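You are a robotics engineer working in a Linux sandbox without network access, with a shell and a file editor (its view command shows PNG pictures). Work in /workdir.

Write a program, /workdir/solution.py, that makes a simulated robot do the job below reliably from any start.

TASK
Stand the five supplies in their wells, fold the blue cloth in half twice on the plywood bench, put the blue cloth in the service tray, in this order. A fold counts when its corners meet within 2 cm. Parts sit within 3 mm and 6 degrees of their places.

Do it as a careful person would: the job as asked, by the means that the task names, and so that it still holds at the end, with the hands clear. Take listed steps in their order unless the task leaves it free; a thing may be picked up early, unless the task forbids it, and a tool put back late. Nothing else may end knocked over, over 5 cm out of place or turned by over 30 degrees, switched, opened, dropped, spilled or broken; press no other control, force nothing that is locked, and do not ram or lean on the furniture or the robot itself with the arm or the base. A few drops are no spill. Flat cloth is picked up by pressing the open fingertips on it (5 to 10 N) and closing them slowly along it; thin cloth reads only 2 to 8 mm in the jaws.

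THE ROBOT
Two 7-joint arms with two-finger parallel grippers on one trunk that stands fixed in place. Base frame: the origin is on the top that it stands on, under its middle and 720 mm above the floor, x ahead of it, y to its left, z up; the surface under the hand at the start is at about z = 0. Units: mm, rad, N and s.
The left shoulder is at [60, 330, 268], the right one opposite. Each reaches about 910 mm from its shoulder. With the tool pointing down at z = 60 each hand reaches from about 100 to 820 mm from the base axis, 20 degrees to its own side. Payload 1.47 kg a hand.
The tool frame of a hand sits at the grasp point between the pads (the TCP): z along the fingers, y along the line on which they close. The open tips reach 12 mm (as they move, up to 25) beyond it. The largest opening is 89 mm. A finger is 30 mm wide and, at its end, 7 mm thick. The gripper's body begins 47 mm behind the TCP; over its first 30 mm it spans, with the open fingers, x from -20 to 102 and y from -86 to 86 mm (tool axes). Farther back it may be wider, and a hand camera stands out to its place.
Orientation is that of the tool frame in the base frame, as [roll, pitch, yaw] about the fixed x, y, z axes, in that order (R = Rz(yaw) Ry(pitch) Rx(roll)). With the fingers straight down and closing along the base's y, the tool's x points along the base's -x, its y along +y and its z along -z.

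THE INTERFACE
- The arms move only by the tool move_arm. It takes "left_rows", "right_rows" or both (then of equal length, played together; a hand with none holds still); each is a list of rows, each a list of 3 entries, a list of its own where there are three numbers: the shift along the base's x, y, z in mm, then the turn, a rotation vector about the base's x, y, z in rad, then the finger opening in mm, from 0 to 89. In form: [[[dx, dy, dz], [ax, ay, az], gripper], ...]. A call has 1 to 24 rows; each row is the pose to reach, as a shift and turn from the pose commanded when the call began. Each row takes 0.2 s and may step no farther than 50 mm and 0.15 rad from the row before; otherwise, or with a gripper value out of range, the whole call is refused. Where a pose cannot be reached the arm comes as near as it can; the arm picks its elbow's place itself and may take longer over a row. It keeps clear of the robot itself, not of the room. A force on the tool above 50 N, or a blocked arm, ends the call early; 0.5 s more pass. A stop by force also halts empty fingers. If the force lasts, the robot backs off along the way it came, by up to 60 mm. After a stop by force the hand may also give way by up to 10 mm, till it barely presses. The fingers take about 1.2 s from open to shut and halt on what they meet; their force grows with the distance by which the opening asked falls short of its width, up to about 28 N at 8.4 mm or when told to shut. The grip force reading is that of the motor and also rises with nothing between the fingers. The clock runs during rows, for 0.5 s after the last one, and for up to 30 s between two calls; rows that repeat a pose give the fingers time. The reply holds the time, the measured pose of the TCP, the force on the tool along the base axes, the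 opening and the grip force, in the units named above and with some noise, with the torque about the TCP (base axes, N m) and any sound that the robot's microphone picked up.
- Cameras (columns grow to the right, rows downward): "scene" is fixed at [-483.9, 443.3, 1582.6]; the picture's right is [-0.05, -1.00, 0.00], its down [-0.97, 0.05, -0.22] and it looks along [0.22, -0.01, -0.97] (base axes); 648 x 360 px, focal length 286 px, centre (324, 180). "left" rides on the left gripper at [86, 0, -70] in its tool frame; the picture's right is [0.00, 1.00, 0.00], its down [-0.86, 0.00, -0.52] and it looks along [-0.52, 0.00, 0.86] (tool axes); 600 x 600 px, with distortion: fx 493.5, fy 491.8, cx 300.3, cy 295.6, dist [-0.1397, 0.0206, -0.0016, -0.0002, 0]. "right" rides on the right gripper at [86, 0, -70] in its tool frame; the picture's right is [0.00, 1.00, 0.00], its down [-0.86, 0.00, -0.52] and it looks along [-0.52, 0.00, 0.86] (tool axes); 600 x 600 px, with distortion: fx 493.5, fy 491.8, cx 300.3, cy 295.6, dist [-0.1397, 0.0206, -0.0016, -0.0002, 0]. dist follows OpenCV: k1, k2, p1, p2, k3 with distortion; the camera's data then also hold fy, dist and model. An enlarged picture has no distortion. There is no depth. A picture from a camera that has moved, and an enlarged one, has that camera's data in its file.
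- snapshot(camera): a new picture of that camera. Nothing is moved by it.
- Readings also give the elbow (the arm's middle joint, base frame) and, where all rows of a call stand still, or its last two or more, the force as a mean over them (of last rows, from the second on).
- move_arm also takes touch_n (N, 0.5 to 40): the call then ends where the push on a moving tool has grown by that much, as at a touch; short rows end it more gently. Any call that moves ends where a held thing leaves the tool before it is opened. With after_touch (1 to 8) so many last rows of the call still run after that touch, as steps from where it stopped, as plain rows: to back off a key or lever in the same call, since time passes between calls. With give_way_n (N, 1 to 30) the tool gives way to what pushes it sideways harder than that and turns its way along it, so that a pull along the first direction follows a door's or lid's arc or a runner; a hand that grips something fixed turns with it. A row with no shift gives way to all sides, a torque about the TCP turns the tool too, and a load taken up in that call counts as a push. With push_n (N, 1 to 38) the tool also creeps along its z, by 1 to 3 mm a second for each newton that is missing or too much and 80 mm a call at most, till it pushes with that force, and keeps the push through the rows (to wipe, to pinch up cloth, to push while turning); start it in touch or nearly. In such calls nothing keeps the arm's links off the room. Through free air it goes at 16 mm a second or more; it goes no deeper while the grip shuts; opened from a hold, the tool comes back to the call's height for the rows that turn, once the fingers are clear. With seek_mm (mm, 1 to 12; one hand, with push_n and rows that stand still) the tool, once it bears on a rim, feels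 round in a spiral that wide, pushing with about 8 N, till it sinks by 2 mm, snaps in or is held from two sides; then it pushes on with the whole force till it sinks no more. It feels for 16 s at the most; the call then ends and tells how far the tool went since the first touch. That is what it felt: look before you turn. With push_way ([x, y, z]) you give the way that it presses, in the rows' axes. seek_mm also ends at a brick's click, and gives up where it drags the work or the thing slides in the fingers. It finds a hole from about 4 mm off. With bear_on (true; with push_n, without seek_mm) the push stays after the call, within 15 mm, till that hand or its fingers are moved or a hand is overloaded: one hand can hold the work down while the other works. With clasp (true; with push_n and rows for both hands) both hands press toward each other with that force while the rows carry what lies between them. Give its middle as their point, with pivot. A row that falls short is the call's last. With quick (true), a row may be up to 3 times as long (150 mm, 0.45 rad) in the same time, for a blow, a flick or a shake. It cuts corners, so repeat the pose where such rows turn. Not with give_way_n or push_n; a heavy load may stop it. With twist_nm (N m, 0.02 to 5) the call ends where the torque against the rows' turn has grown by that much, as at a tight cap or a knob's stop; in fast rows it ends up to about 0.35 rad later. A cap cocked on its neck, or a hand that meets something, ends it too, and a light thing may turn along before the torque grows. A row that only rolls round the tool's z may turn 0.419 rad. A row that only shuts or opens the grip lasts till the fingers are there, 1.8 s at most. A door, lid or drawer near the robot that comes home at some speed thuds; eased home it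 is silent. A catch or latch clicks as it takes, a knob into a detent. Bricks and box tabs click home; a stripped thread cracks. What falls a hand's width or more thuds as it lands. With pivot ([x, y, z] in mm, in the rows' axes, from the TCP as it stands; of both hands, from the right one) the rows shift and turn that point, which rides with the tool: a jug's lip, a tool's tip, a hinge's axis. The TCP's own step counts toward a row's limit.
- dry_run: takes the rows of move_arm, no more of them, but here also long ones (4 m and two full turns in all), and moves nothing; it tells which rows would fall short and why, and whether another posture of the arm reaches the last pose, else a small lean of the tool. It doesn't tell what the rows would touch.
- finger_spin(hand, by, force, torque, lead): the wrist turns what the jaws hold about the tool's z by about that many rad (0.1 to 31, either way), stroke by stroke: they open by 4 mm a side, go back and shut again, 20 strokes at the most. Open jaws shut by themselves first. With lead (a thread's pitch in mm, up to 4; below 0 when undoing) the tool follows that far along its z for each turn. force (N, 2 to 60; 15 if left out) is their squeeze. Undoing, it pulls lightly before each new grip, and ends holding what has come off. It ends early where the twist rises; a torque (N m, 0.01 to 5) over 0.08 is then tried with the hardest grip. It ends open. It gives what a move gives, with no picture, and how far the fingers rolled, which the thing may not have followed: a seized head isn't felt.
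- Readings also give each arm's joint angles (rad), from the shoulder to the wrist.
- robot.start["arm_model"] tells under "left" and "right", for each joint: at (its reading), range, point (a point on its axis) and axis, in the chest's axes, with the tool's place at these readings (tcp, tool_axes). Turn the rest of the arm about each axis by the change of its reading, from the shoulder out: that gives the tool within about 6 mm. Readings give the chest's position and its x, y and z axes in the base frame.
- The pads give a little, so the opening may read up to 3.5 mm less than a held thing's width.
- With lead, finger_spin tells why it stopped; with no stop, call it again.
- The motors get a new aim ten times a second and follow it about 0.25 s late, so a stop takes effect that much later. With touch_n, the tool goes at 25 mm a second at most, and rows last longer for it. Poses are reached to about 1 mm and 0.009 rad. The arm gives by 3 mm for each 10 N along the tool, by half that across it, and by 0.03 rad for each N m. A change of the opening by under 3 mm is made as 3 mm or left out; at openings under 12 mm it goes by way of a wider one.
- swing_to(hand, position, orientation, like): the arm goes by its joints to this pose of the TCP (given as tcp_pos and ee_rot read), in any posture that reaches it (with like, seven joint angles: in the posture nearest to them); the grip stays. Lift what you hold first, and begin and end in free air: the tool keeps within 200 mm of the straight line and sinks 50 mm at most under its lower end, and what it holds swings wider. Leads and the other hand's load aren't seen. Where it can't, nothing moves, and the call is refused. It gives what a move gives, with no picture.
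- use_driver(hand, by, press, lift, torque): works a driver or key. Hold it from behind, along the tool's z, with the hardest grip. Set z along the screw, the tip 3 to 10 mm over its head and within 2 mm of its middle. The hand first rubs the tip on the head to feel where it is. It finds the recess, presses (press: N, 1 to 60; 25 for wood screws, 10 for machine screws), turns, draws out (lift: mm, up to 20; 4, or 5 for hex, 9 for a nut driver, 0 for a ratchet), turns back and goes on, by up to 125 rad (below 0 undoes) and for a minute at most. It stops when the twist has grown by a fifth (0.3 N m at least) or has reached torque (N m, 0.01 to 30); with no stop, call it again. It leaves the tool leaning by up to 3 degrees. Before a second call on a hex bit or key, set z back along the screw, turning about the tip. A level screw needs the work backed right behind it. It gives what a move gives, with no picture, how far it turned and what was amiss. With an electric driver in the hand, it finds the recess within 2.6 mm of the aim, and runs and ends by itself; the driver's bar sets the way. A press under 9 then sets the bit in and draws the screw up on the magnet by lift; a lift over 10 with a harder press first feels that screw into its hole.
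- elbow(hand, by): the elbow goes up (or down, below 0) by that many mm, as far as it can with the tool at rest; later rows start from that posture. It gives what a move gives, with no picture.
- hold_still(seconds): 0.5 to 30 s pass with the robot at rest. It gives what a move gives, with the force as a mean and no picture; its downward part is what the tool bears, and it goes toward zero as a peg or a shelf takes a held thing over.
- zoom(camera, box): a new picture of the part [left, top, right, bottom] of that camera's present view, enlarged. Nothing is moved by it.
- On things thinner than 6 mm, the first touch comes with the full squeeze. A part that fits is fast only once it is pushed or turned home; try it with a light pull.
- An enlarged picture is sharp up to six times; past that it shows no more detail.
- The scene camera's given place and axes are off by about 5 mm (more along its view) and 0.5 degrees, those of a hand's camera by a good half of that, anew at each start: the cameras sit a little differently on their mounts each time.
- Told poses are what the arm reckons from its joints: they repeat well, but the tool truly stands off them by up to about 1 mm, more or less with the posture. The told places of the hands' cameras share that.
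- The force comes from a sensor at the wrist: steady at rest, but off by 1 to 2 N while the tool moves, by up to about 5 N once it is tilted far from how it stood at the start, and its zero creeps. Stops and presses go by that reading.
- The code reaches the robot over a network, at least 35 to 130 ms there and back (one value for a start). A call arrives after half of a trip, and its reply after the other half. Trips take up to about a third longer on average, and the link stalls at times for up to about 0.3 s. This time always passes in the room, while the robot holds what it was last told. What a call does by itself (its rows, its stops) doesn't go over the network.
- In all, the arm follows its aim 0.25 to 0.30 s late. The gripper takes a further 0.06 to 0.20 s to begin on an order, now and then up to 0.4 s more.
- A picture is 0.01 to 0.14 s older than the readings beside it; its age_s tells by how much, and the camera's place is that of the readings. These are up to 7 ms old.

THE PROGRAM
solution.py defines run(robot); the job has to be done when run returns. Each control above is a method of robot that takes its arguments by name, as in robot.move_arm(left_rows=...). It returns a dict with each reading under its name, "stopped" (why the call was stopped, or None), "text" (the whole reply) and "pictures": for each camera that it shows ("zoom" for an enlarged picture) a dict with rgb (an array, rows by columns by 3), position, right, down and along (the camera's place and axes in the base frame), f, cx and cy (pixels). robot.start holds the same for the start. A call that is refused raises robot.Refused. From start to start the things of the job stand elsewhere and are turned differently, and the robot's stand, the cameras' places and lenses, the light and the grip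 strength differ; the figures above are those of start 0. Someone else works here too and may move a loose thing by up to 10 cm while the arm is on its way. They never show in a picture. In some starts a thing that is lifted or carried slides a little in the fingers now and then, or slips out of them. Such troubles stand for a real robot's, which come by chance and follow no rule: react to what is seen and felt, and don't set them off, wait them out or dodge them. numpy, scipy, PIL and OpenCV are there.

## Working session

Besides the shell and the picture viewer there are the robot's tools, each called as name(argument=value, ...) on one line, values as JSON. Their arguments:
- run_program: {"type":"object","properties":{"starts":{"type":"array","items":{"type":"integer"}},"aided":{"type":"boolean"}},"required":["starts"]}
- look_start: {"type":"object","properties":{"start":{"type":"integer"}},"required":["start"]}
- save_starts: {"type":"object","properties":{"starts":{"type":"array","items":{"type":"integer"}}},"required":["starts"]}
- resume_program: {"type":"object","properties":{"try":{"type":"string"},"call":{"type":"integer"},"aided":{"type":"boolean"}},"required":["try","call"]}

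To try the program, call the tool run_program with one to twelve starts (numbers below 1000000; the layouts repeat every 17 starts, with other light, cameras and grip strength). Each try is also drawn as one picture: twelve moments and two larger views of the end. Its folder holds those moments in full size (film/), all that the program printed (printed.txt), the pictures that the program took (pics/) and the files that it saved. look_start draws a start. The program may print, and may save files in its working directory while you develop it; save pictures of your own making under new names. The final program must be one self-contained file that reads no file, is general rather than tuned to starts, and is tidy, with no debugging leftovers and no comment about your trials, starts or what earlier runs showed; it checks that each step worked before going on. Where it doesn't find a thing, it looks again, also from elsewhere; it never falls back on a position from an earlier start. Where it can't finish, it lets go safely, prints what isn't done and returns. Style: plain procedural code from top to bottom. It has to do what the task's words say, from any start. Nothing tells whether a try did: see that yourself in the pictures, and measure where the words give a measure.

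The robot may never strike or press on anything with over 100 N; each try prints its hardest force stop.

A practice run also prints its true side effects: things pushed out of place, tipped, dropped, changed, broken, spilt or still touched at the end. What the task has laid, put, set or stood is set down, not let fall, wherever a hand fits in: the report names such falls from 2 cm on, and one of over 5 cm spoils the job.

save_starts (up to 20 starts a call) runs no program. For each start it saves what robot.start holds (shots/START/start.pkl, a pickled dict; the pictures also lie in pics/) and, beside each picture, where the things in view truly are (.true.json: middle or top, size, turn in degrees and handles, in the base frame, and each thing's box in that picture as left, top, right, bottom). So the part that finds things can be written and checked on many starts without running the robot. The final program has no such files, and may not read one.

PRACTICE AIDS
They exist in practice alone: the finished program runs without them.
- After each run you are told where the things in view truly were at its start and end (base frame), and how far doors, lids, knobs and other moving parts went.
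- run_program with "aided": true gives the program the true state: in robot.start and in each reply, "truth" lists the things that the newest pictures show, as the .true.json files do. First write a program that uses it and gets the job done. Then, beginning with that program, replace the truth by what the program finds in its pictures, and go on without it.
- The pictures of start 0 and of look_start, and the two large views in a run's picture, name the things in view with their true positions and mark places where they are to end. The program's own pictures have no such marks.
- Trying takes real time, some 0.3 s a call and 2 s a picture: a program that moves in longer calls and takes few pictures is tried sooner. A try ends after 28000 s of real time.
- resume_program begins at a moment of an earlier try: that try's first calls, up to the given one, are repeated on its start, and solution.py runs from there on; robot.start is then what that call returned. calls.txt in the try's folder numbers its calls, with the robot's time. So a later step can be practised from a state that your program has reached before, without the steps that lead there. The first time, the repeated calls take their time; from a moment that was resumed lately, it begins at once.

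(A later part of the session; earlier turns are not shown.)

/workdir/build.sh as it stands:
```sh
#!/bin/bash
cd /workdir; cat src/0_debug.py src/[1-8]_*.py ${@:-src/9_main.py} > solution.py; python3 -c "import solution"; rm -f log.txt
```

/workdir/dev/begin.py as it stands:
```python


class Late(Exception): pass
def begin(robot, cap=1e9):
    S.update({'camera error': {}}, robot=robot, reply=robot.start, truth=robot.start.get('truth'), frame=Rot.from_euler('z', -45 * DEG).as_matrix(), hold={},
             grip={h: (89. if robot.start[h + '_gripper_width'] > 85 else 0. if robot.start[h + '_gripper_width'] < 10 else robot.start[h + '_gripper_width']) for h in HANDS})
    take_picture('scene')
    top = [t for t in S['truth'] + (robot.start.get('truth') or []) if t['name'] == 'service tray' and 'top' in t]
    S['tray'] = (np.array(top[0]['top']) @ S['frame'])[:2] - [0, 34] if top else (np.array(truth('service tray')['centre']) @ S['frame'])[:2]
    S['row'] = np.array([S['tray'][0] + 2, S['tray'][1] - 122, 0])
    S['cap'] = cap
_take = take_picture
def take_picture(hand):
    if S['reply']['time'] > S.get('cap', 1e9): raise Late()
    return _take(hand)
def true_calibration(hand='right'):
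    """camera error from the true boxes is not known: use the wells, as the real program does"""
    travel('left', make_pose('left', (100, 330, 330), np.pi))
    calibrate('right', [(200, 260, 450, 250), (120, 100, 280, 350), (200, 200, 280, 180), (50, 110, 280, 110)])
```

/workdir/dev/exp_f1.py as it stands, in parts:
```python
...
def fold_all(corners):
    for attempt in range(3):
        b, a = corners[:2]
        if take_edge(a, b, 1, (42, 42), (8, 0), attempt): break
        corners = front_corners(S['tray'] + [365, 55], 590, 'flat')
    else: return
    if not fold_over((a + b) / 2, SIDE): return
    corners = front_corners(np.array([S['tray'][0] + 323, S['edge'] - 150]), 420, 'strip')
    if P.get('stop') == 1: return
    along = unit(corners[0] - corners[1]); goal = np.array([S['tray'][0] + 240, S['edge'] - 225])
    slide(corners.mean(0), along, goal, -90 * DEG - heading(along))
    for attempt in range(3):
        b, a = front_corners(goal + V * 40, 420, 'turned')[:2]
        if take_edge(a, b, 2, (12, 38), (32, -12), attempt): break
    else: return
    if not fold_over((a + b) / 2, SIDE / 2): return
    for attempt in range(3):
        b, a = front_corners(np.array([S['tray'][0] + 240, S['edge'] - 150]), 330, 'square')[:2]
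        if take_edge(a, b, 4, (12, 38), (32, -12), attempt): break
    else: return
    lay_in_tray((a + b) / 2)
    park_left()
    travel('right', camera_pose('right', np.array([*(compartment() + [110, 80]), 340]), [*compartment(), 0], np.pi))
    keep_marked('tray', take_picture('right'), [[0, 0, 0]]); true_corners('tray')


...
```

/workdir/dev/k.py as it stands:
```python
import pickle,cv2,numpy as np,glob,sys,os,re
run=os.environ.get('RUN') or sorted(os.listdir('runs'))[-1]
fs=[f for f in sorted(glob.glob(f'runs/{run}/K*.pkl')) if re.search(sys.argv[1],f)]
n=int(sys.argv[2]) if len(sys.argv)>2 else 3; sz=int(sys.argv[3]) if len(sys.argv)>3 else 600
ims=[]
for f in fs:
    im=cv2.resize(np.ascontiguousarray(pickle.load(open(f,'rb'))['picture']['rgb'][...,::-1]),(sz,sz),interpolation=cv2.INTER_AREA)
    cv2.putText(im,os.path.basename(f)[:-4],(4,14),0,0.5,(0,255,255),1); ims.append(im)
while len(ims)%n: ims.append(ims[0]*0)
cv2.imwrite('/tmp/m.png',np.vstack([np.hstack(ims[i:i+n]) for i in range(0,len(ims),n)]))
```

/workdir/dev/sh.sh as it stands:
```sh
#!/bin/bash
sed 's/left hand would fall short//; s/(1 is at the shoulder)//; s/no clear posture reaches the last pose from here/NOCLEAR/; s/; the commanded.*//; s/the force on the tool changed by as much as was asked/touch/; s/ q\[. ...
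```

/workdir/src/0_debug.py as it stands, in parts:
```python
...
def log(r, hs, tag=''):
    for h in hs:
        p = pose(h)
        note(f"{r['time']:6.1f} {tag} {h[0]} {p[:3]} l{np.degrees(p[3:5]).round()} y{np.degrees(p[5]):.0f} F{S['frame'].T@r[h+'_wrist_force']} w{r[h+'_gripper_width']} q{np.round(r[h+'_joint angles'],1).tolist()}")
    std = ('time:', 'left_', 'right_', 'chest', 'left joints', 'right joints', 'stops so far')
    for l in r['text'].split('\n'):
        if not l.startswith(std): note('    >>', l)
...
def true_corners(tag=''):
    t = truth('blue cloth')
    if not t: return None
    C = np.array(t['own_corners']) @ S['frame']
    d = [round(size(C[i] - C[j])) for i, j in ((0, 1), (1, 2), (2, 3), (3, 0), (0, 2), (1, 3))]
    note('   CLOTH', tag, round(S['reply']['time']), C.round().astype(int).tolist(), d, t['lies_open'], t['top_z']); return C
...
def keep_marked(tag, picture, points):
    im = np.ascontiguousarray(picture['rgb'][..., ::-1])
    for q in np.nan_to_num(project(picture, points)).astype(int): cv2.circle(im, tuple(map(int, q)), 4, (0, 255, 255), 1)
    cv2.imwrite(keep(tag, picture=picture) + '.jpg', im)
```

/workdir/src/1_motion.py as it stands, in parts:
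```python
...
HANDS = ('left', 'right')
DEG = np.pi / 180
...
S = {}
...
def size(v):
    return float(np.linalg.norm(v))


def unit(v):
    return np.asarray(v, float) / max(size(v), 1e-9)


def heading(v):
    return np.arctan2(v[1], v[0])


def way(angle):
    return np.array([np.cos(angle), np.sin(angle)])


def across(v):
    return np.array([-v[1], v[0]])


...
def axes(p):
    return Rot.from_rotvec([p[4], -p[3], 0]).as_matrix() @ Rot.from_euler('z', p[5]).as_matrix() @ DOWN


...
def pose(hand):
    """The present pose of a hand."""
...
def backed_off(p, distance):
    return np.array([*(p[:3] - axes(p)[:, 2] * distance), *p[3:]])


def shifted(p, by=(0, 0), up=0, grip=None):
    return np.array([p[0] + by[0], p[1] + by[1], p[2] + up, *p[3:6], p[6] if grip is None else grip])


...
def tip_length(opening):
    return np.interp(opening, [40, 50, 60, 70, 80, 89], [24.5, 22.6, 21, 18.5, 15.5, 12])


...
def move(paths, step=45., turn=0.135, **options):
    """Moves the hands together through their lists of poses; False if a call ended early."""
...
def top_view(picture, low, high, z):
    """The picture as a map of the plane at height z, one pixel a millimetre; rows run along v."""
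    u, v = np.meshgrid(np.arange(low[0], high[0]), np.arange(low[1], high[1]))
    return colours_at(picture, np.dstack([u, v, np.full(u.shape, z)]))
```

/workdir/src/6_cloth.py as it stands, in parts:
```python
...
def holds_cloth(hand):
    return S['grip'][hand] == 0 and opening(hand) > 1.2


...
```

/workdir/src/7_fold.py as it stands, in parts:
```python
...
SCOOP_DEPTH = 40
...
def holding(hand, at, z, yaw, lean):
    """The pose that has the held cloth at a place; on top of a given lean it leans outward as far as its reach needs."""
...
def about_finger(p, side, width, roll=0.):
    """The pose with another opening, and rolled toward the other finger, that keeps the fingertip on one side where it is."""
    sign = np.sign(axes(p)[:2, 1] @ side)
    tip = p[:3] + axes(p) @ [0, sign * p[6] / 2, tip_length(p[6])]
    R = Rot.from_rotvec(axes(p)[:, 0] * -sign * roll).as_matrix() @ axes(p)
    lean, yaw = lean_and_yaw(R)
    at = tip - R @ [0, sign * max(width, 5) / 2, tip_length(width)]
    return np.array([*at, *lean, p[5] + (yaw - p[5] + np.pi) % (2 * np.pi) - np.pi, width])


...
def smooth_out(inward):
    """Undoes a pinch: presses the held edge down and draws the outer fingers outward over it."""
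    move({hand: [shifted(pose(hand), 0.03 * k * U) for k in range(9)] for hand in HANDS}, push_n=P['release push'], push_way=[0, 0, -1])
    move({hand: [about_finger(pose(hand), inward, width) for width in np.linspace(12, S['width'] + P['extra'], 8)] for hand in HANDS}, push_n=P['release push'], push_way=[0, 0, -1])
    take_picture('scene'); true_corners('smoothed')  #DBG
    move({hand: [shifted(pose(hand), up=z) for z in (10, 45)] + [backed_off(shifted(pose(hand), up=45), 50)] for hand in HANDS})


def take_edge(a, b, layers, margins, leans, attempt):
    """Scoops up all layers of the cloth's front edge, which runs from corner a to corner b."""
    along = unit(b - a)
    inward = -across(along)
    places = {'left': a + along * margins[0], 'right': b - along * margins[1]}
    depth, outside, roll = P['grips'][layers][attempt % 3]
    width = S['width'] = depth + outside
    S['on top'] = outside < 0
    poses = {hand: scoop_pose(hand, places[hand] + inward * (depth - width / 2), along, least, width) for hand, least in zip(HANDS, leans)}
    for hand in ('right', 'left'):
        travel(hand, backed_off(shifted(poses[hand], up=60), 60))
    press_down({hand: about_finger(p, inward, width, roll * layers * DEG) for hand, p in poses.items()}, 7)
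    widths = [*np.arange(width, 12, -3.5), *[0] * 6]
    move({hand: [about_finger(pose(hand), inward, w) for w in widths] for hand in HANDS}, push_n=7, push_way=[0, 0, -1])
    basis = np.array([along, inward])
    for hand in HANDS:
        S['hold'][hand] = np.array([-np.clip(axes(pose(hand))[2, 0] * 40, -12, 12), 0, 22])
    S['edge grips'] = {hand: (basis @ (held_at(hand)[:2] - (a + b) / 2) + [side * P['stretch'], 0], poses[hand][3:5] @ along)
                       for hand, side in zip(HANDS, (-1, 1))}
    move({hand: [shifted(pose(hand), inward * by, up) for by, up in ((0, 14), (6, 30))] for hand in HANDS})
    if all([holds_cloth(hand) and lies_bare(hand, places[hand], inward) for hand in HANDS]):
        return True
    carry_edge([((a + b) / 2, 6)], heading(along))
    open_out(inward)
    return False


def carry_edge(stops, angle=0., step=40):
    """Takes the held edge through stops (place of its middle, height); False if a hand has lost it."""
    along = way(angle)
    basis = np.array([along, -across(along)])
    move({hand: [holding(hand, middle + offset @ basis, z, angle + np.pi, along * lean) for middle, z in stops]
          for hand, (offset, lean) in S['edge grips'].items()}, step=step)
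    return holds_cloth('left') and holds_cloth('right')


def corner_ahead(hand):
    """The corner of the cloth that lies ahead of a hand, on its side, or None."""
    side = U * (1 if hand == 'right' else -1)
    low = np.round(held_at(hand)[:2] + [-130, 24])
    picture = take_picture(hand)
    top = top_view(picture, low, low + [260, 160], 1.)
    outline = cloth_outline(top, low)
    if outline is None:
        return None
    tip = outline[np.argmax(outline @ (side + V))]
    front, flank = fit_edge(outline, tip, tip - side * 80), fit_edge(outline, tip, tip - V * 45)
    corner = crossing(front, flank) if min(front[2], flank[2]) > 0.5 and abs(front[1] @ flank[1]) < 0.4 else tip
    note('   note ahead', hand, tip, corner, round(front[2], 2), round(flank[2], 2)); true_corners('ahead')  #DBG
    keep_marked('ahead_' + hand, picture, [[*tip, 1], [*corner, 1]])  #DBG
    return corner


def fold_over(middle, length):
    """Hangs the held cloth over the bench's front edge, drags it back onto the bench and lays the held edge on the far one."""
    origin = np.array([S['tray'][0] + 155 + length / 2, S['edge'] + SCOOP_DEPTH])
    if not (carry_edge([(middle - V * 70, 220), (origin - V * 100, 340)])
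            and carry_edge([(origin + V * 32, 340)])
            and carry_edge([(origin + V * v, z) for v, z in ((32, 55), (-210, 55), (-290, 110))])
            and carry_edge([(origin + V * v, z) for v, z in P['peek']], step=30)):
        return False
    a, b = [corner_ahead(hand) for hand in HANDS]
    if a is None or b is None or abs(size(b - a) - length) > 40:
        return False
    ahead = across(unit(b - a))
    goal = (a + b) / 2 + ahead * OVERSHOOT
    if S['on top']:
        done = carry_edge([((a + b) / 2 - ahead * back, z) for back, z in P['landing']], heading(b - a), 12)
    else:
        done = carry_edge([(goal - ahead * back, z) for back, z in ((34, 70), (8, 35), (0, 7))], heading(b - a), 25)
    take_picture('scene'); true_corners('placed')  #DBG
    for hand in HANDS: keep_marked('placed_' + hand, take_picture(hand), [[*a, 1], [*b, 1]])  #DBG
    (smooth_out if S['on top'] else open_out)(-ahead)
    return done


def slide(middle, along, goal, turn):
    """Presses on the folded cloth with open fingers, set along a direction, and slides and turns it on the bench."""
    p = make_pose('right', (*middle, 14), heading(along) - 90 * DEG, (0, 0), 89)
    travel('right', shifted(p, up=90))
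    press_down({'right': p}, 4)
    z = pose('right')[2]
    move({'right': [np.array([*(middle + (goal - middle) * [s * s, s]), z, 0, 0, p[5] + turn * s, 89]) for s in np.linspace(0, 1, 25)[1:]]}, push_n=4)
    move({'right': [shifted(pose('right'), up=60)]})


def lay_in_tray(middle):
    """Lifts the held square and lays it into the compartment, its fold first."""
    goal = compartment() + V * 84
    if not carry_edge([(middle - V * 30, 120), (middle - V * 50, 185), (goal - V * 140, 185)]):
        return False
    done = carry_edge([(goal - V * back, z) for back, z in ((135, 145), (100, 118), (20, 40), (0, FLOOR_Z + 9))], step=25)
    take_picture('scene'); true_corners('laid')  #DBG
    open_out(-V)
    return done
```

```bash
cd /workdir; python3 - <<'E'
s=open('src/7_fold.py').read()
s=s.replace("""    move({hand: [shifted(pose(hand), 0.03 * k * U) for k in range(9)] for hand in HANDS}, push_n=P['release push'], push_way=[0, 0, -1])
""","""    tilted = {hand: about_finger(pose(hand), inward, 0, -P['bias'] * DEG) for hand in HANDS}
    move({hand: [shifted(p, 0.03 * k * U) for k in range(9)] for hand, p in tilted.items()}, push_n=P['release push'], push_way=[0, 0, -1])
""")
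s=s.replace("""    tip = p[:3] + axes(p) @ [0, sign * p[6] / 2, tip_length(p[6])]""","""    tip = p[:3] + axes(p) @ [0, sign * max(p[6], 5) / 2, tip_length(p[6])]""")
s=s.replace("for back, z in ((34, 70), (8, 35), (0, 7))]","for back, z in ((60, 58), (25, 30), (0, 7))]")
open('src/7_fold.py','w').write(s)
s=open('src/0_debug.py').read()
s=s.replace("""l{np.degrees(p[3:5]).round()} y""","""l{np.degrees(p[3:5]).round(1)} y""").replace("""w{r[h+'_gripper_width']} q""","""w{r[h+'_gripper_width']} T{(S['frame'].T@r[h+'_ft_torque']*1000).round()} q""")
open('src/0_debug.py','w').write(s)
E
cat > /tmp/p.py <<'E'
P = {'grips': {1: [(47, -10, 0), (52, -14, 0), (45, -12, 0)], 2: [(40, 5, 1.1), (45, 4, 1.4), (31, 5, 1.4)], 4: [(40, 5, 1.1), (45, 4, 1.4), (31, 5, 1.4)]},
     'release push': 4, 'extra': 4, 'peek': ((-250, 105), (-205, 85)), 'landing': ((55, 55), (25, 34), (0, 26), (-1, 18), (1, 6)), 'stop': 0, 'stretch': 1., 'bias': 1.5}
E
./build.sh /tmp/p.py dev/begin.py dev/exp_f1.py
```

```text
(no output)
```

resume_program(try="038_start0", call=60, aided=true)

```text
start 0: the program ran to its end; ended at 268 s after 85 calls; force stops 0; side effects: none; picture: runs/065_start0/film.png
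truly, at the start (base frame, mm): contact spray can middle [162.0, -55.0, 62.0], turned 104.0 degrees; flux bottle middle [249.0, 13.0, 47.0], turned -58.0 degrees; solder tube middle [131.0, 18.0, 47.0], turned -116.0 degrees; paste jar middle [175.0, 136.0, 36.0], turned -151.0 degrees; blue cloth middle [616.0, -557.0, 20.0], its own corners [[680.0, -662.0, 4.0], [686.0, -559.0, 2.0], [576.0, -476.0, 1.0], [577.0, -641.0, 5.0]], 24% lying open; plywood bench top [134.0, -219.0, 0.0], turned 135.0 degrees; service tray top [370.0, -153.0, 4.0], turned 135.0 degrees; service tray middle [346.0, -177.0, 15.0], turned 135.0 degrees; supplies mat middle [203.0, 25.0, 6.0], turned 136.0 degrees
truly, at the end (base frame, mm): contact spray can middle [162.0, -55.0, 62.0], turned 104.0 degrees; flux bottle middle [249.0, 13.0, 47.0], turned -58.0 degrees; solder tube middle [131.0, 18.0, 47.0], turned -116.0 degrees; glue tube middle [242.0, 77.0, 42.0], turned 148.0 degrees; blue cloth middle [390.0, -206.0, 17.0], its own corners [[470.0, -164.0, 14.0], [503.0, -249.0, 5.0], [494.0, -244.0, 11.0], [477.0, -155.0, 6.0]], 30% lying open; plywood bench top [134.0, -219.0, 0.0], turned 135.0 degrees; service tray top [370.0, -153.0, 4.0], turned 135.0 degrees; service tray middle [346.0, -177.0, 15.0], turned 135.0 degrees; supplies mat middle [203.0, 25.0, 6.0], turned 136.0 degrees
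```

```bash
cd /workdir; r=runs/$(ls runs | tail -1); grep -B4 "CLOTH smoothed" $r/log.txt | dev/sh.sh 120; cat $r/log.txt | dev/sh.sh 130 | grep -E "CLOTH|note|>>" | uniq | tail -n +8; python3 dev/k.py 'K(0[89]|[1-9])' 6 310
```

```text
 167.5  l [564.5 259.6  30.4] l[26.4  1.7] y180 F[0.2 0.1 3.3] w2.3 T[-35. -35. -10.]
 167.5  r [814.2 260.9  30.7] l[24.2  1.5] y180 F[-0.9 -1.2  4.9] w1.9 T[42. 99. 40.]
 169.8  l [564.7 276.5  30.3] l[26.4  1.5] y180 F[ 0.2 -0.8  3.1] w40.7 T[-106.  -49.   20.]
 169.8  r [814.4 278.4  30.1] l[24.1  1.4] y180 F[-0.1 -1.7  3.5] w41.0 T[49.  7. 50.]
   CLOTH smoothed 170 [[851, 293, 8], [520, 298, 2], [520, 296, 1], [848, 313, 4]] [330, 2, 329, 20, 331, 328] 0.5 17.0
   CLOTH ahead 160 [[857, 174, 77], [532, 178, 81], [520, 297, 2], [852, 305, 1]] [325, 143, 332, 151, 366, 354] 0.58 102.0
   note ahead right [853. 301.] [852.  303.7] 1.0 0.86
   CLOTH ahead 160 [[857, 174, 77], [532, 178, 81], [520, 297, 2], [852, 305, 1]] [325, 143, 332, 151, 366, 354] 0.58 102.0
   CLOTH placed 164 [[847, 276, 7], [522, 274, 3], [520, 299, 2], [851, 303, 1]] [325, 25, 331, 28, 328, 330] 0.5 27.0
   CLOTH smoothed 170 [[851, 293, 8], [520, 298, 2], [520, 296, 1], [848, 313, 4]] [330, 2, 329, 20, 331, 328] 0.5 17.0
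   CLOTH strip 179 [[853, 301, 4], [520, 298, 2], [518, 296, 1], [848, 313, 2]] [333, 3, 330, 14, 335, 328] 0.51 14.0
   note corners [[851.0, 311.0], [519.0, 294.0], [524.0, 128.0], [860.0, 144.0]]
   CLOTH turned 195 [[687, -23, 4], [695, 309, 2], [692, 312, 1], [700, -17, 2]] [332, 4, 329, 14, 335, 326] 0.5 14.0
   note corners [[694.0, 311.0], [529.0, 311.0], [534.0, -28.0], [702.0, -22.0]]
   note bare left 0.0 4.2
   CLOTH bare 212 [[684, -21, 4], [688, 282, 39], [685, 279, 34], [697, -16, 2]] [305, 6, 298, 14, 301, 301] 0.44 51.0
   note bare right 0.0 7.6
   CLOTH bare 212 [[684, -21, 4], [688, 282, 39], [685, 279, 34], [697, -16, 2]] [305, 6, 298, 14, 301, 301] 0.44 51.0
   note ahead left [504. 308.] [503.6 308.8] 1.0 0.86
   CLOTH ahead 223 [[672, 319, 1], [688, 182, 92], [687, 176, 82], [661, 327, 5]] [165, 12, 172, 15, 165, 172] 0.32 104.0
   note ahead right [673. 278.] [673. 278.] 1.0 0.86
   CLOTH ahead 223 [[672, 319, 1], [688, 182, 92], [687, 175, 82], [661, 327, 5]] [165, 12, 172, 15, 165, 172] 0.32 104.0
   CLOTH placed 225 [[675, 327, 1], [664, 250, 18], [658, 265, 13], [665, 338, 4]] [80, 17, 74, 15, 66, 89] 0.27 29.0
   CLOTH square 235 [[679, 327, 1], [665, 267, 20], [656, 272, 8], [669, 337, 5]] [64, 16, 66, 15, 60, 72] 0.28 33.0
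   note corners [[680.0, 334.0], [501.0, 337.0], [495.0, 159.0], [675.0, 161.0]]
   note bare left 0.0 2.7
   CLOTH bare 251 [[668, 293, 30], [665, 255, 20], [656, 266, 13], [662, 304, 32]] [39, 16, 43, 13, 34, 50] 0.22 44.0
   note bare right 0.0 3.0
   CLOTH bare 251 [[668, 293, 30], [665, 255, 20], [656, 266, 12], [662, 304, 31]] [39, 16, 43, 13, 34, 50] 0.22 44.0
   CLOTH laid 258 [[449, 202, 14], [532, 180, 5], [522, 177, 12], [445, 214, 17]] [86, 12, 86, 14, 77, 94] 0.27 45.0
   CLOTH tray 268 [[448, 216, 14], [532, 180, 5], [522, 177, 11], [447, 228, 6]] [92, 12, 91, 14, 84, 98] 0.3 48.0
```

View /tmp/m.png

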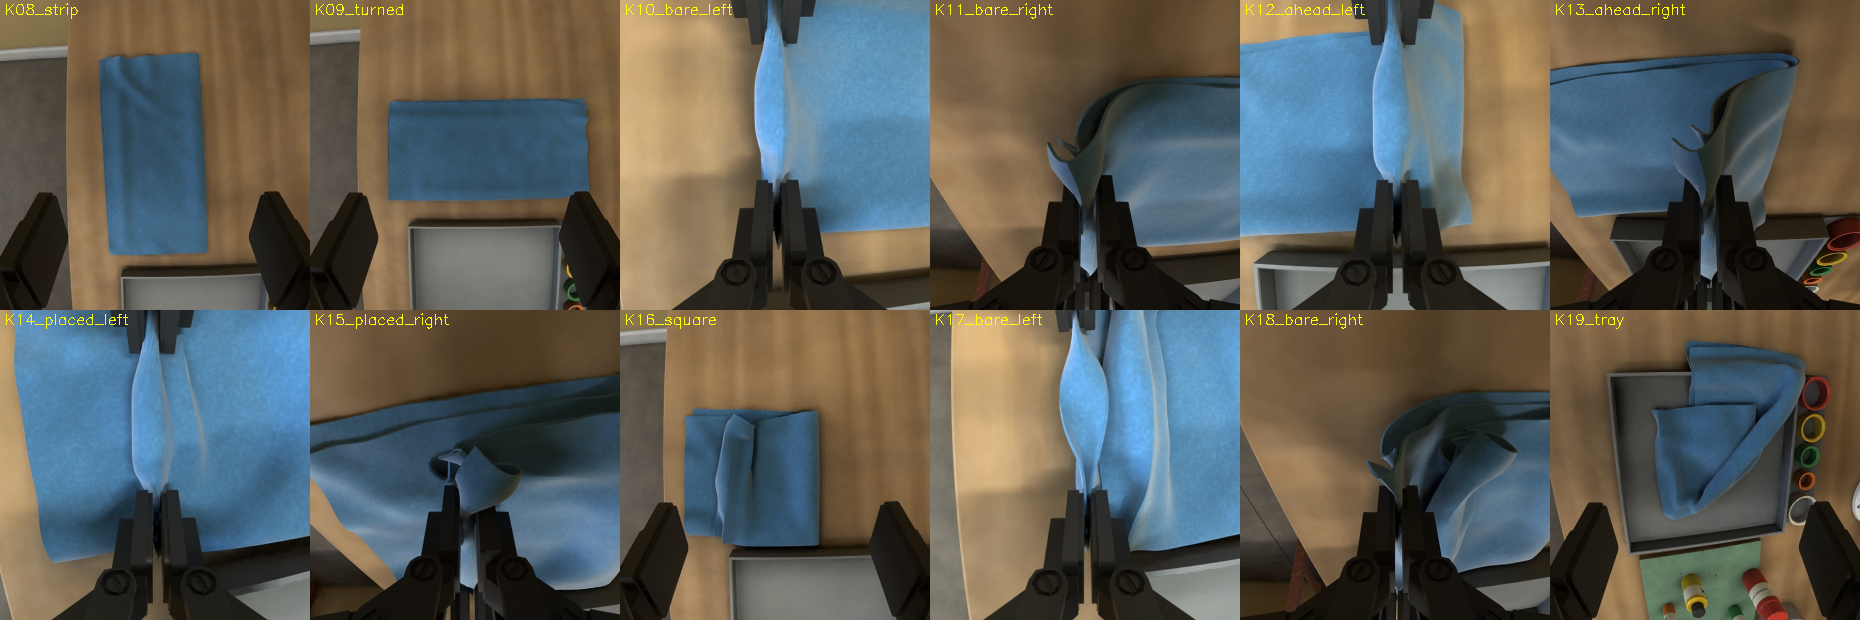

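```bash
cd /workdir; python3 - <<'E'
s=open('src/7_fold.py').read()
old=s[s.index("def carry_edge"):s.index("def corner_ahead")]
new='''def carry_edge(stops, angle=0., step=40):
    """Takes the held edge through stops (place of its middle, height, degrees that the fingers point forward); False if a hand has lost it."""
    along = way(angle)
    basis = np.array([along, -across(along)])
    move({hand: [holding(hand, middle + offset @ basis, z, angle + np.pi, along * lean + across(along) * roll * DEG) for middle, z, roll in stops]
          for hand, (offset, lean) in S['edge grips'].items()}, step=step)
    return holds_cloth('left') and holds_cloth('right')


'''
s=s.replace(old,new)
s=s.replace("carry_edge([((a + b) / 2, 6)]","carry_edge([((a + b) / 2, 6, 0)]")
old=s[s.index("def fold_over"):s.index("def slide")]
new='''def fold_over(middle, length):
    """Hangs the held cloth over the bench's front edge, drags it back onto the bench and lays the held edge on the far one."""
    origin = np.array([S['tray'][0] + 155 + length / 2, S['edge'] + SCOOP_DEPTH])
    if not (carry_edge([(middle - V * 70, 220, 0), (origin - V * 100, 340, 0)])
            and carry_edge([(origin + V * 32, 340, 0)])
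            and carry_edge([(origin + V * v, z, 0) for v, z in ((32, 55), (-210, 55), (-290, 110))])
            and carry_edge([(origin + V * v, z, roll) for v, z, roll in P['peek']], step=30)):
        return False
    a, b = [corner_ahead(hand) for hand in HANDS]
    if a is None or b is None or abs(size(b - a) - length) > 40:
        return False
    ahead = across(unit(b - a))
    done = carry_edge([((a + b) / 2 - ahead * back, z, roll) for back, z, roll in P['landing' if S['on top'] else 'scoop landing']], heading(b - a), 14)
    take_picture('scene'); true_corners('placed')  #DBG
    for hand in HANDS: keep_marked('placed_' + hand, take_picture(hand), [[*a, 1], [*b, 1]])  #DBG
    (smooth_out if S['on top'] else open_out)(-ahead)
    return done


'''
s=s.replace(old,new)
s=s.replace("[(middle - V * 30, 120), (middle - V * 50, 185), (goal - V * 140, 185)]","[(middle - V * 30, 120, 0), (middle - V * 50, 185, 0), (goal - V * 140, 185, 0)]")
s=s.replace("[(goal - V * back, z) for back","[(goal - V * back, z, 0) for back")
s=s.replace("""    top = top_view(picture, low, low + [260, 160], 1.)
""","""    top = top_view(picture, low, low + [260, 220], 1.)
""")
s=s.replace("""    front, flank = fit_edge""","""    if top[tuple(np.minimum(tip + V * 8 - low, [259, 219]).astype(int)[::-1])].max() < 1:
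        return None
    front, flank = fit_edge""")
open('src/7_fold.py','w').write(s)
E
cat > /tmp/p.py <<'E'
P = {'grips': {1: [(50, -14, 0), (54, -16, 0), (47, -13, 0)], 2: [(40, 5, 1.1), (45, 4, 1.4), (31, 5, 1.4)], 4: [(40, 5, 1.1), (45, 4, 1.4), (31, 5, 1.4)]},
     'release push': 4, 'extra': 4, 'peek': ((-250, 105, 10), (-205, 85, 22)), 'landing': ((55, 55, 22), (25, 34, 22), (5, 22, 20), (0, 10, 15), (0, 5, 2)), 
     'scoop landing': ((55, 58, 20), (20, 32, 15), (-7, 12, 5), (-7, 7, 0)), 'stop': 0, 'stretch': 1., 'bias': 0}
E
./build.sh /tmp/p.py dev/begin.py dev/exp_f1.py
```

```text
(no output)
```

resume_program(try="038_start0", call=60, aided=true)

```text
start 0: the program ran to its end; ended at 270 s after 85 calls; force stops 0; side effects: none; picture: runs/066_start0/film.png
truly, at the start (base frame, mm): contact spray can middle [162.0, -55.0, 62.0], turned 104.0 degrees; flux bottle middle [249.0, 13.0, 47.0], turned -58.0 degrees; solder tube middle [131.0, 18.0, 47.0], turned -116.0 degrees; paste jar middle [175.0, 136.0, 36.0], turned -151.0 degrees; blue cloth middle [616.0, -557.0, 20.0], its own corners [[680.0, -662.0, 4.0], [686.0, -559.0, 2.0], [576.0, -476.0, 1.0], [577.0, -641.0, 5.0]], 24% lying open; plywood bench top [134.0, -219.0, 0.0], turned 135.0 degrees; service tray top [370.0, -153.0, 4.0], turned 135.0 degrees; service tray middle [346.0, -177.0, 15.0], turned 135.0 degrees; supplies mat middle [203.0, 25.0, 6.0], turned 136.0 degrees
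truly, at the end (base frame, mm): contact spray can middle [162.0, -55.0, 62.0], turned 104.0 degrees; flux bottle middle [249.0, 13.0, 47.0], turned -58.0 degrees; solder tube middle [131.0, 18.0, 47.0], turned -116.0 degrees; glue tube middle [242.0, 77.0, 42.0], turned 148.0 degrees; blue cloth middle [369.0, -151.0, 12.0], its own corners [[470.0, -154.0, 5.0], [454.0, -130.0, 33.0], [471.0, -147.0, 16.0], [476.0, -150.0, 7.0]], 23% lying open; plywood bench top [134.0, -219.0, 0.0], turned 135.0 degrees; service tray top [370.0, -153.0, 4.0], turned 135.0 degrees; service tray middle [346.0, -177.0, 15.0], turned 135.0 degrees; supplies mat middle [203.0, 25.0, 6.0], turned 136.0 degrees
```

```bash
cd /workdir; r=runs/$(ls runs | tail -1); grep -B4 "CLOTH smoothed" $r/log.txt | dev/sh.sh 120; cat $r/log.txt | dev/sh.sh 130 | grep -E "CLOTH|note|>>" | uniq | tail -n +8; python3 dev/k.py 'K(0[89]|[1-9])' 6 310
```

```text
 167.7  l [564.9 254.2  33. ] l[26.2  2.3] y180 F[1.6 0.  3.6] w1.9 T[ 21. -78. -10.]
 167.7  r [815.9 255.   30.9] l[22.   2.2] y180 F[-2.1 -1.3  4.6] w1.9 T[ 42. 113.  30.]
 170.0  l [564.5 270.8  30.1] l[26.1  2. ] y180 F[ 0.1 -0.8  3.7] w40.3 T[-35. -49.  30.]
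 170.0  r [816.6 271.   30.2] l[22.1  2. ] y180 F[ 0.1 -1.4  4.2] w39.9 T[-28.  57.  40.]
   CLOTH smoothed 170 [[850, 291, 7], [539, 290, 2], [523, 316, 5], [851, 301, 3]] [311, 31, 329, 11, 328, 313] 0.51 15.
   CLOTH ahead 161 [[858, 174, 91], [561, 188, 61], [520, 293, 2], [851, 301, 1]] [299, 128, 332, 156, 370, 317] 0.59 92.0
   note ahead right [851. 299.] [852.  299.6] 1.0 0.86
   CLOTH ahead 161 [[858, 174, 91], [561, 188, 61], [520, 293, 2], [851, 301, 1]] [299, 128, 332, 156, 370, 317] 0.59 92.0
   CLOTH placed 165 [[850, 270, 12], [544, 272, 3], [519, 300, 2], [850, 301, 1]] [306, 38, 331, 33, 332, 307] 0.52 17.0
   CLOTH smoothed 170 [[850, 291, 7], [539, 290, 2], [523, 316, 5], [851, 301, 3]] [311, 31, 329, 11, 328, 313] 0.51 15.0
   CLOTH strip 179 [[851, 292, 6], [535, 291, 3], [521, 316, 2], [851, 301, 1]] [315, 29, 331, 10, 330, 316] 0.51 16.0
   note corners [[852.0, 299.0], [523.0, 313.0], [508.0, 147.0], [851.0, 130.0]]
   CLOTH turned 196 [[692, -20, 6], [668, 295, 3], [693, 311, 1], [701, -20, 1]] [316, 30, 331, 11, 331, 316] 0.51 15.0
   note corners [[694.0, 310.0], [528.0, 310.0], [535.0, -32.0], [703.0, -22.0]]
   note bare left 0.0 3.0
   CLOTH bare 214 [[687, -15, 6], [655, 266, 51], [681, 278, 41], [696, -16, 2]] [286, 30, 296, 10, 295, 289] 0.45 51.0
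   note bare right 0.0 3.4
   CLOTH bare 214 [[687, -15, 6], [655, 267, 51], [681, 278, 41], [696, -16, 2]] [287, 30, 296, 10, 295, 289] 0.45 51.0
   note ahead left [506. 319.] [505.1 325.7] 1.0 0.86
   CLOTH ahead 225 [[673, 317, 1], [654, 161, 102], [660, 176, 95], [670, 322, 5]] [187, 18, 172, 7, 170, 189] 0.31 103.0
   note ahead right [666. 323.] [670.3 321.1] 1.0 0.97
   CLOTH ahead 225 [[673, 317, 1], [654, 161, 103], [660, 176, 95], [670, 322, 5]] [188, 18, 172, 7, 170, 189] 0.31 103.0
   CLOTH placed 229 [[676, 317, 7], [634, 296, 29], [657, 310, 20], [672, 322, 12]] [52, 29, 21, 9, 24, 50] 0.25 29.0
   CLOTH square 238 [[677, 313, 1], [633, 313, 20], [656, 317, 5], [674, 320, 4]] [48, 28, 18, 8, 21, 45] 0.25 29.0
   note corners [[678.0, 319.0], [509.0, 324.0], [494.0, 163.0], [669.0, 159.0]]
   note bare left 0.0 6.5
   CLOTH bare 255 [[662, 291, 35], [633, 279, 60], [657, 291, 45], [658, 296, 37]] [40, 31, 10, 6, 11, 38] 0.19 64.0
   note bare right 0.0 4.6
   CLOTH bare 255 [[662, 291, 35], [633, 279, 60], [657, 291, 45], [658, 296, 37]] [40, 31, 10, 6, 11, 38] 0.19 64.0
   CLOTH laid 261 [[443, 215, 17], [412, 204, 42], [436, 216, 28], [438, 223, 19]] [41, 31, 12, 9, 13, 40] 0.2 45.0
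   CLOTH tray 270 [[441, 223, 5], [413, 229, 33], [437, 229, 16], [443, 231, 7]] [40, 29, 11, 7, 13, 39] 0.23 45.0
```

View /tmp/m.png

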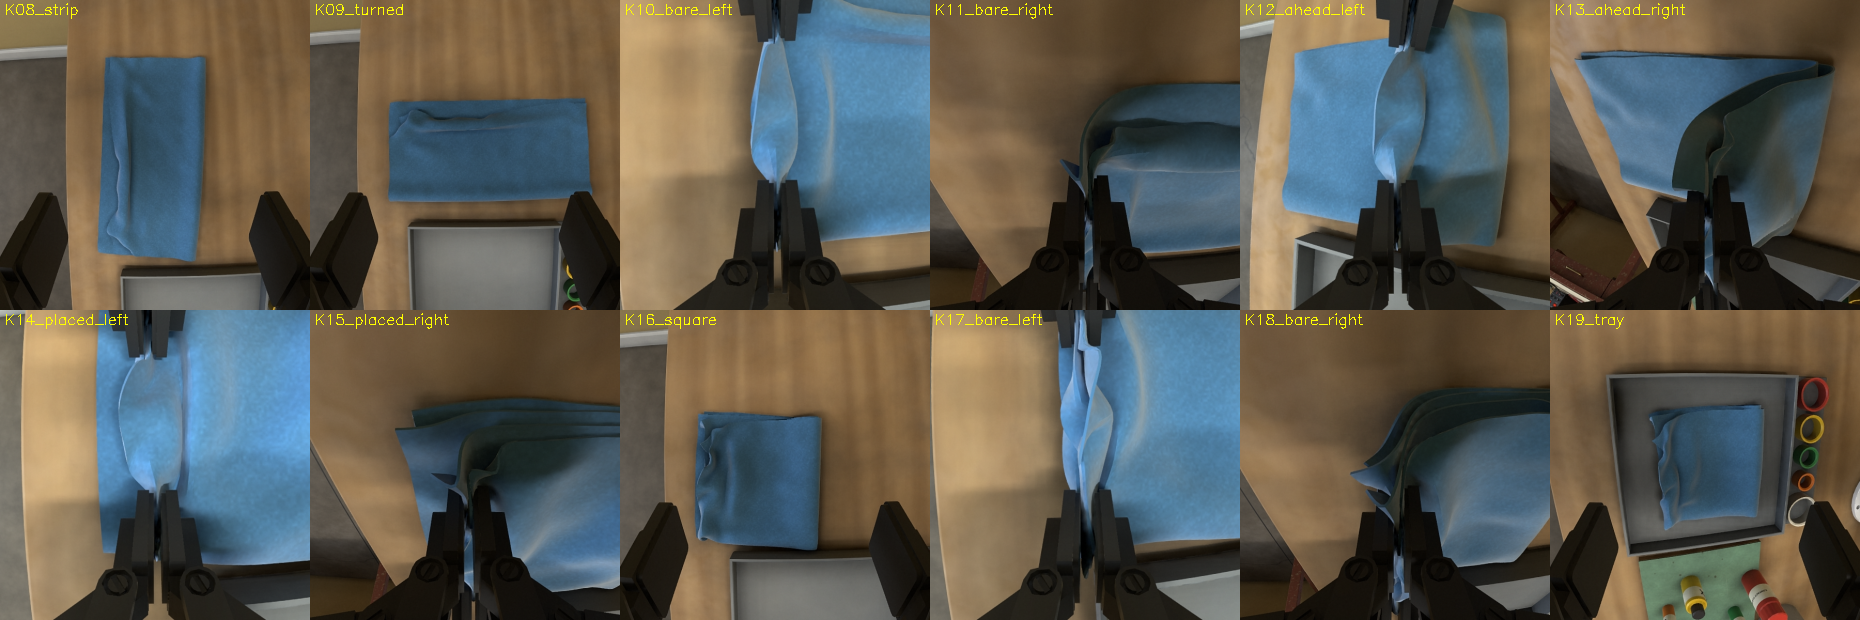

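```bash
cd /workdir; python3 - <<'E'
s=open('src/7_fold.py').read()
s=s.replace("""    (smooth_out if S['on top'] else open_out)(-ahead)
""","""    globals()[P['release']](-ahead)
""")
s=s.replace("def take_edge(","""def sweep_out(inward):
    \"\"\"Lets go of a held edge: the fingers open and the inner ones sweep outward just above it.\"\"\"
    rows = {}
    for hand in HANDS:
        p = about_finger(pose(hand), inward, P['sweep open'])
        rows[hand] = [p, p] + [shifted(p, -inward * by, up) for by, up in ((P['sweep'], 0), (P['sweep'] + 5, 12))]
    move(rows, step=8)
    move({hand: [shifted(pose(hand), up=z) for z in (10, 45)] + [backed_off(shifted(pose(hand), up=45), 50)] for hand in HANDS})


def take_edge(""")
open('src/7_fold.py','w').write(s)
s=open('dev/exp_f1.py').read()
s=s.replace("(42, 42), (8, 0)","P['margins'], (8, 0)")
open('dev/exp_f1.py','w').write(s)
E
cat > /tmp/p0.py <<'E'
P = {'grips': {1: [(28, 5, 1.2), (33, 5, 1.2), (40, 5, 1.2)], 2: [(40, 5, 1.1), (45, 4, 1.4), (31, 5, 1.4)], 4: [(40, 5, 1.1), (45, 4, 1.4), (31, 5, 1.4)]},
     'release push': 4, 'extra': 4, 'peek': ((-250, 105, 10), (-215, 95, 22)), 'landing': ((55, 55, 22), (25, 34, 22), (5, 22, 20), (0, 10, 15), (0, 5, 2)), 
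     'scoop landing': ((55, 58, 20), (20, 30, 15), (-4, 12, 5), (-4, 7, 0)), 'stop': 1, 'stretch': 1., 'bias': 0, 'margins': (26, 40), 'release': 'open_out', 'sweep': 30, 'sweep open': 24}
E
cat > dev/go.sh <<'E'
#!/bin/bash
# go.sh 'python statements changing P'
cd /workdir; (cat /tmp/p0.py; echo "$1") > /tmp/p.py; ./build.sh /tmp/p.py dev/begin.py ${2:-dev/exp_f1.py}
E
chmod +x dev/go.sh; dev/go.sh ""
```

```text
(no output)
```

resume_program(try="038_start0", call=60, aided=true)

```text
start 0: the program ran to its end; ended at 175 s after 30 calls; force stops 0; side effects: none; picture: runs/067_start0/film.png
truly, at the start (base frame, mm): contact spray can middle [162.0, -55.0, 62.0], turned 104.0 degrees; flux bottle middle [249.0, 13.0, 47.0], turned -58.0 degrees; solder tube middle [131.0, 18.0, 47.0], turned -116.0 degrees; paste jar middle [175.0, 136.0, 36.0], turned -151.0 degrees; blue cloth middle [616.0, -557.0, 20.0], its own corners [[680.0, -662.0, 4.0], [686.0, -559.0, 2.0], [576.0, -476.0, 1.0], [577.0, -641.0, 5.0]], 24% lying open; plywood bench top [134.0, -219.0, 0.0], turned 135.0 degrees; service tray top [370.0, -153.0, 4.0], turned 135.0 degrees; service tray middle [346.0, -177.0, 15.0], turned 135.0 degrees; supplies mat middle [203.0, 25.0, 6.0], turned 136.0 degrees
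truly, at the end (base frame, mm): contact spray can middle [162.0, -55.0, 62.0], turned 104.0 degrees; flux bottle middle [249.0, 13.0, 47.0], turned -58.0 degrees; solder tube middle [131.0, 18.0, 47.0], turned -116.0 degrees; blue cloth middle [680.0, -290.0, 2.0], its own corners [[847.0, -356.0, 3.0], [605.0, -130.0, 3.0], [615.0, -119.0, 1.0], [857.0, -347.0, 1.0]], 51% lying open; plywood bench top [134.0, -219.0, 0.0], turned 135.0 degrees; service tray top [370.0, -153.0, 4.0], turned 135.0 degrees; supplies mat middle [203.0, 25.0, 6.0], turned 136.0 degrees; service tray middle [346.0, -177.0, 15.0], turned 135.0 degrees
```

```bash
cd /workdir; dev/go.sh "P.update({'release': 'sweep_out', 'scoop landing': ((55, 58, 22), (20, 28, 22), (0, 9, 22))})"
```

```text
(no output)
```

resume_program(try="038_start0", call=60, aided=true)

```text
start 0: the program ran to its end; ended at 177 s after 31 calls; force stops 0; side effects: none; picture: runs/068_start0/film.png
truly, at the start (base frame, mm): contact spray can middle [162.0, -55.0, 62.0], turned 104.0 degrees; flux bottle middle [249.0, 13.0, 47.0], turned -58.0 degrees; solder tube middle [131.0, 18.0, 47.0], turned -116.0 degrees; paste jar middle [175.0, 136.0, 36.0], turned -151.0 degrees; blue cloth middle [616.0, -557.0, 20.0], its own corners [[680.0, -662.0, 4.0], [686.0, -559.0, 2.0], [576.0, -476.0, 1.0], [577.0, -641.0, 5.0]], 24% lying open; plywood bench top [134.0, -219.0, 0.0], turned 135.0 degrees; service tray top [370.0, -153.0, 4.0], turned 135.0 degrees; service tray middle [346.0, -177.0, 15.0], turned 135.0 degrees; supplies mat middle [203.0, 25.0, 6.0], turned 136.0 degrees
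truly, at the end (base frame, mm): contact spray can middle [162.0, -55.0, 62.0], turned 104.0 degrees; flux bottle middle [249.0, 13.0, 47.0], turned -58.0 degrees; solder tube middle [131.0, 18.0, 47.0], turned -116.0 degrees; blue cloth middle [692.0, -282.0, 2.0], its own corners [[862.0, -343.0, 5.0], [621.0, -120.0, 3.0], [628.0, -111.0, 1.0], [869.0, -341.0, 2.0]], 51% lying open; plywood bench top [134.0, -219.0, 0.0], turned 135.0 degrees; service tray top [370.0, -153.0, 4.0], turned 135.0 degrees; supplies mat middle [203.0, 25.0, 6.0], turned 136.0 degrees; service tray middle [346.0, -177.0, 15.0], turned 135.0 degrees
```

```bash
cd /workdir; dev/go.sh "P.update({'release': 'sweep_out', 'sweep': 48, 'landing': ((55, 55, 22), (25, 34, 22), (3, 22, 22), (0, 9, 22))}); P['grips'][1] = [(46, -11, 0), (50, -13, 0), (44, -10, 0)]"
```

```text
(no output)
```

resume_program(try="038_start0", call=60, aided=true)

```text
start 0: the program ran to its end; ended at 177 s after 30 calls; force stops 0; side effects: none; picture: runs/069_start0/film.png
truly, at the start (base frame, mm): contact spray can middle [162.0, -55.0, 62.0], turned 104.0 degrees; flux bottle middle [249.0, 13.0, 47.0], turned -58.0 degrees; solder tube middle [131.0, 18.0, 47.0], turned -116.0 degrees; paste jar middle [175.0, 136.0, 36.0], turned -151.0 degrees; blue cloth middle [616.0, -557.0, 20.0], its own corners [[680.0, -662.0, 4.0], [686.0, -559.0, 2.0], [576.0, -476.0, 1.0], [577.0, -641.0, 5.0]], 24% lying open; plywood bench top [134.0, -219.0, 0.0], turned 135.0 degrees; service tray top [370.0, -153.0, 4.0], turned 135.0 degrees; service tray middle [346.0, -177.0, 15.0], turned 135.0 degrees; supplies mat middle [203.0, 25.0, 6.0], turned 136.0 degrees
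truly, at the end (base frame, mm): contact spray can middle [162.0, -55.0, 62.0], turned 104.0 degrees; flux bottle middle [249.0, 13.0, 47.0], turned -58.0 degrees; solder tube middle [131.0, 18.0, 47.0], turned -116.0 degrees; blue cloth middle [670.0, -298.0, 3.0], its own corners [[842.0, -358.0, 7.0], [611.0, -133.0, 4.0], [607.0, -126.0, 1.0], [847.0, -356.0, 2.0]], 51% lying open; plywood bench top [134.0, -219.0, 0.0], turned 135.0 degrees; service tray top [370.0, -153.0, 4.0], turned 135.0 degrees; supplies mat middle [203.0, 25.0, 6.0], turned 136.0 degrees; service tray middle [346.0, -177.0, 15.0], turned 135.0 degrees
```

```bash
cd /workdir; cat > dev/last.sh <<'E'
#!/bin/bash
# last.sh n pattern cols size : digest and pictures of the newest n runs
cd /workdir; fs=""
for r in $(ls runs | tail -$1); do echo "== $r"; cat runs/$r/log.txt runs/$r/printed.txt | dev/sh.sh 125 | grep -E "${SHOW:-CLOTH (ahead|placed|strip|square|tray|turned)|note bare|>>|rror}" | awk '{k=$1 $2 $3} k!=p {print} {p=k}'; RUN=$r python3 dev/k.py "$2" ${3:-5} ${4:-360}; cp /tmp/m.png /tmp/m_$r.png; fs="$fs /tmp/m_$r.png"; done
python3 -c "
import cv2,sys,numpy as np
cv2.imwrite('/tmp/m.png',np.vstack([cv2.imread(f) for f in sys.argv[1:]]))" $fs
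E
chmod +x dev/last.sh; dev/last.sh 3 'ahead|placed|strip'
```

```text
== 067_start0
   note bare left 0.0 2.7
   note bare right 0.0 2.7
   CLOTH ahead 160 [[858, 181, 93], [526, 167, 92], [520, 342, 1], [852, 353, 1]] [333, 197, 333, 195, 386, 386] 0.65 105.0
   CLOTH placed 165 [[851, 343, 3], [519, 331, 4], [520, 351, 1], [851, 359, 1]] [332, 21, 332, 16, 331, 334] 0.51 17.0
   CLOTH strip 175 [[851, 347, 3], [520, 336, 3], [519, 351, 1], [851, 361, 1]] [331, 15, 332, 14, 332, 333] 0.51 17.0
== 068_start0
   note bare left 0.0 2.7
   note bare right 0.0 1.9
   CLOTH ahead 162 [[858, 178, 98], [525, 169, 93], [523, 334, 1], [855, 343, 1]] [333, 189, 332, 191, 383, 384] 0.63 106.0
   CLOTH placed 165 [[853, 330, 13], [523, 317, 7], [523, 341, 3], [854, 349, 1]] [330, 24, 331, 23, 330, 333] 0.51 20.0
   CLOTH strip 177 [[852, 367, 5], [524, 354, 3], [523, 366, 1], [856, 373, 2]] [328, 12, 333, 8, 330, 332] 0.51 16.0
== 069_start0
   note bare left 0.0 2.3
   note bare right 0.0 2.3
   CLOTH ahead 160 [[854, 167, 96], [527, 162, 87], [523, 293, 1], [856, 303, 1]] [328, 157, 333, 166, 367, 368] 0.59 106.0
   CLOTH placed 164 [[850, 277, 14], [524, 272, 10], [523, 295, 2], [853, 308, 1]] [326, 24, 330, 34, 328, 331] 0.5 20.0
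   CLOTH strip 176 [[849, 342, 7], [526, 338, 4], [518, 340, 1], [851, 347, 2]] [322, 9, 332, 7, 330, 325] 0.51 17.0
```

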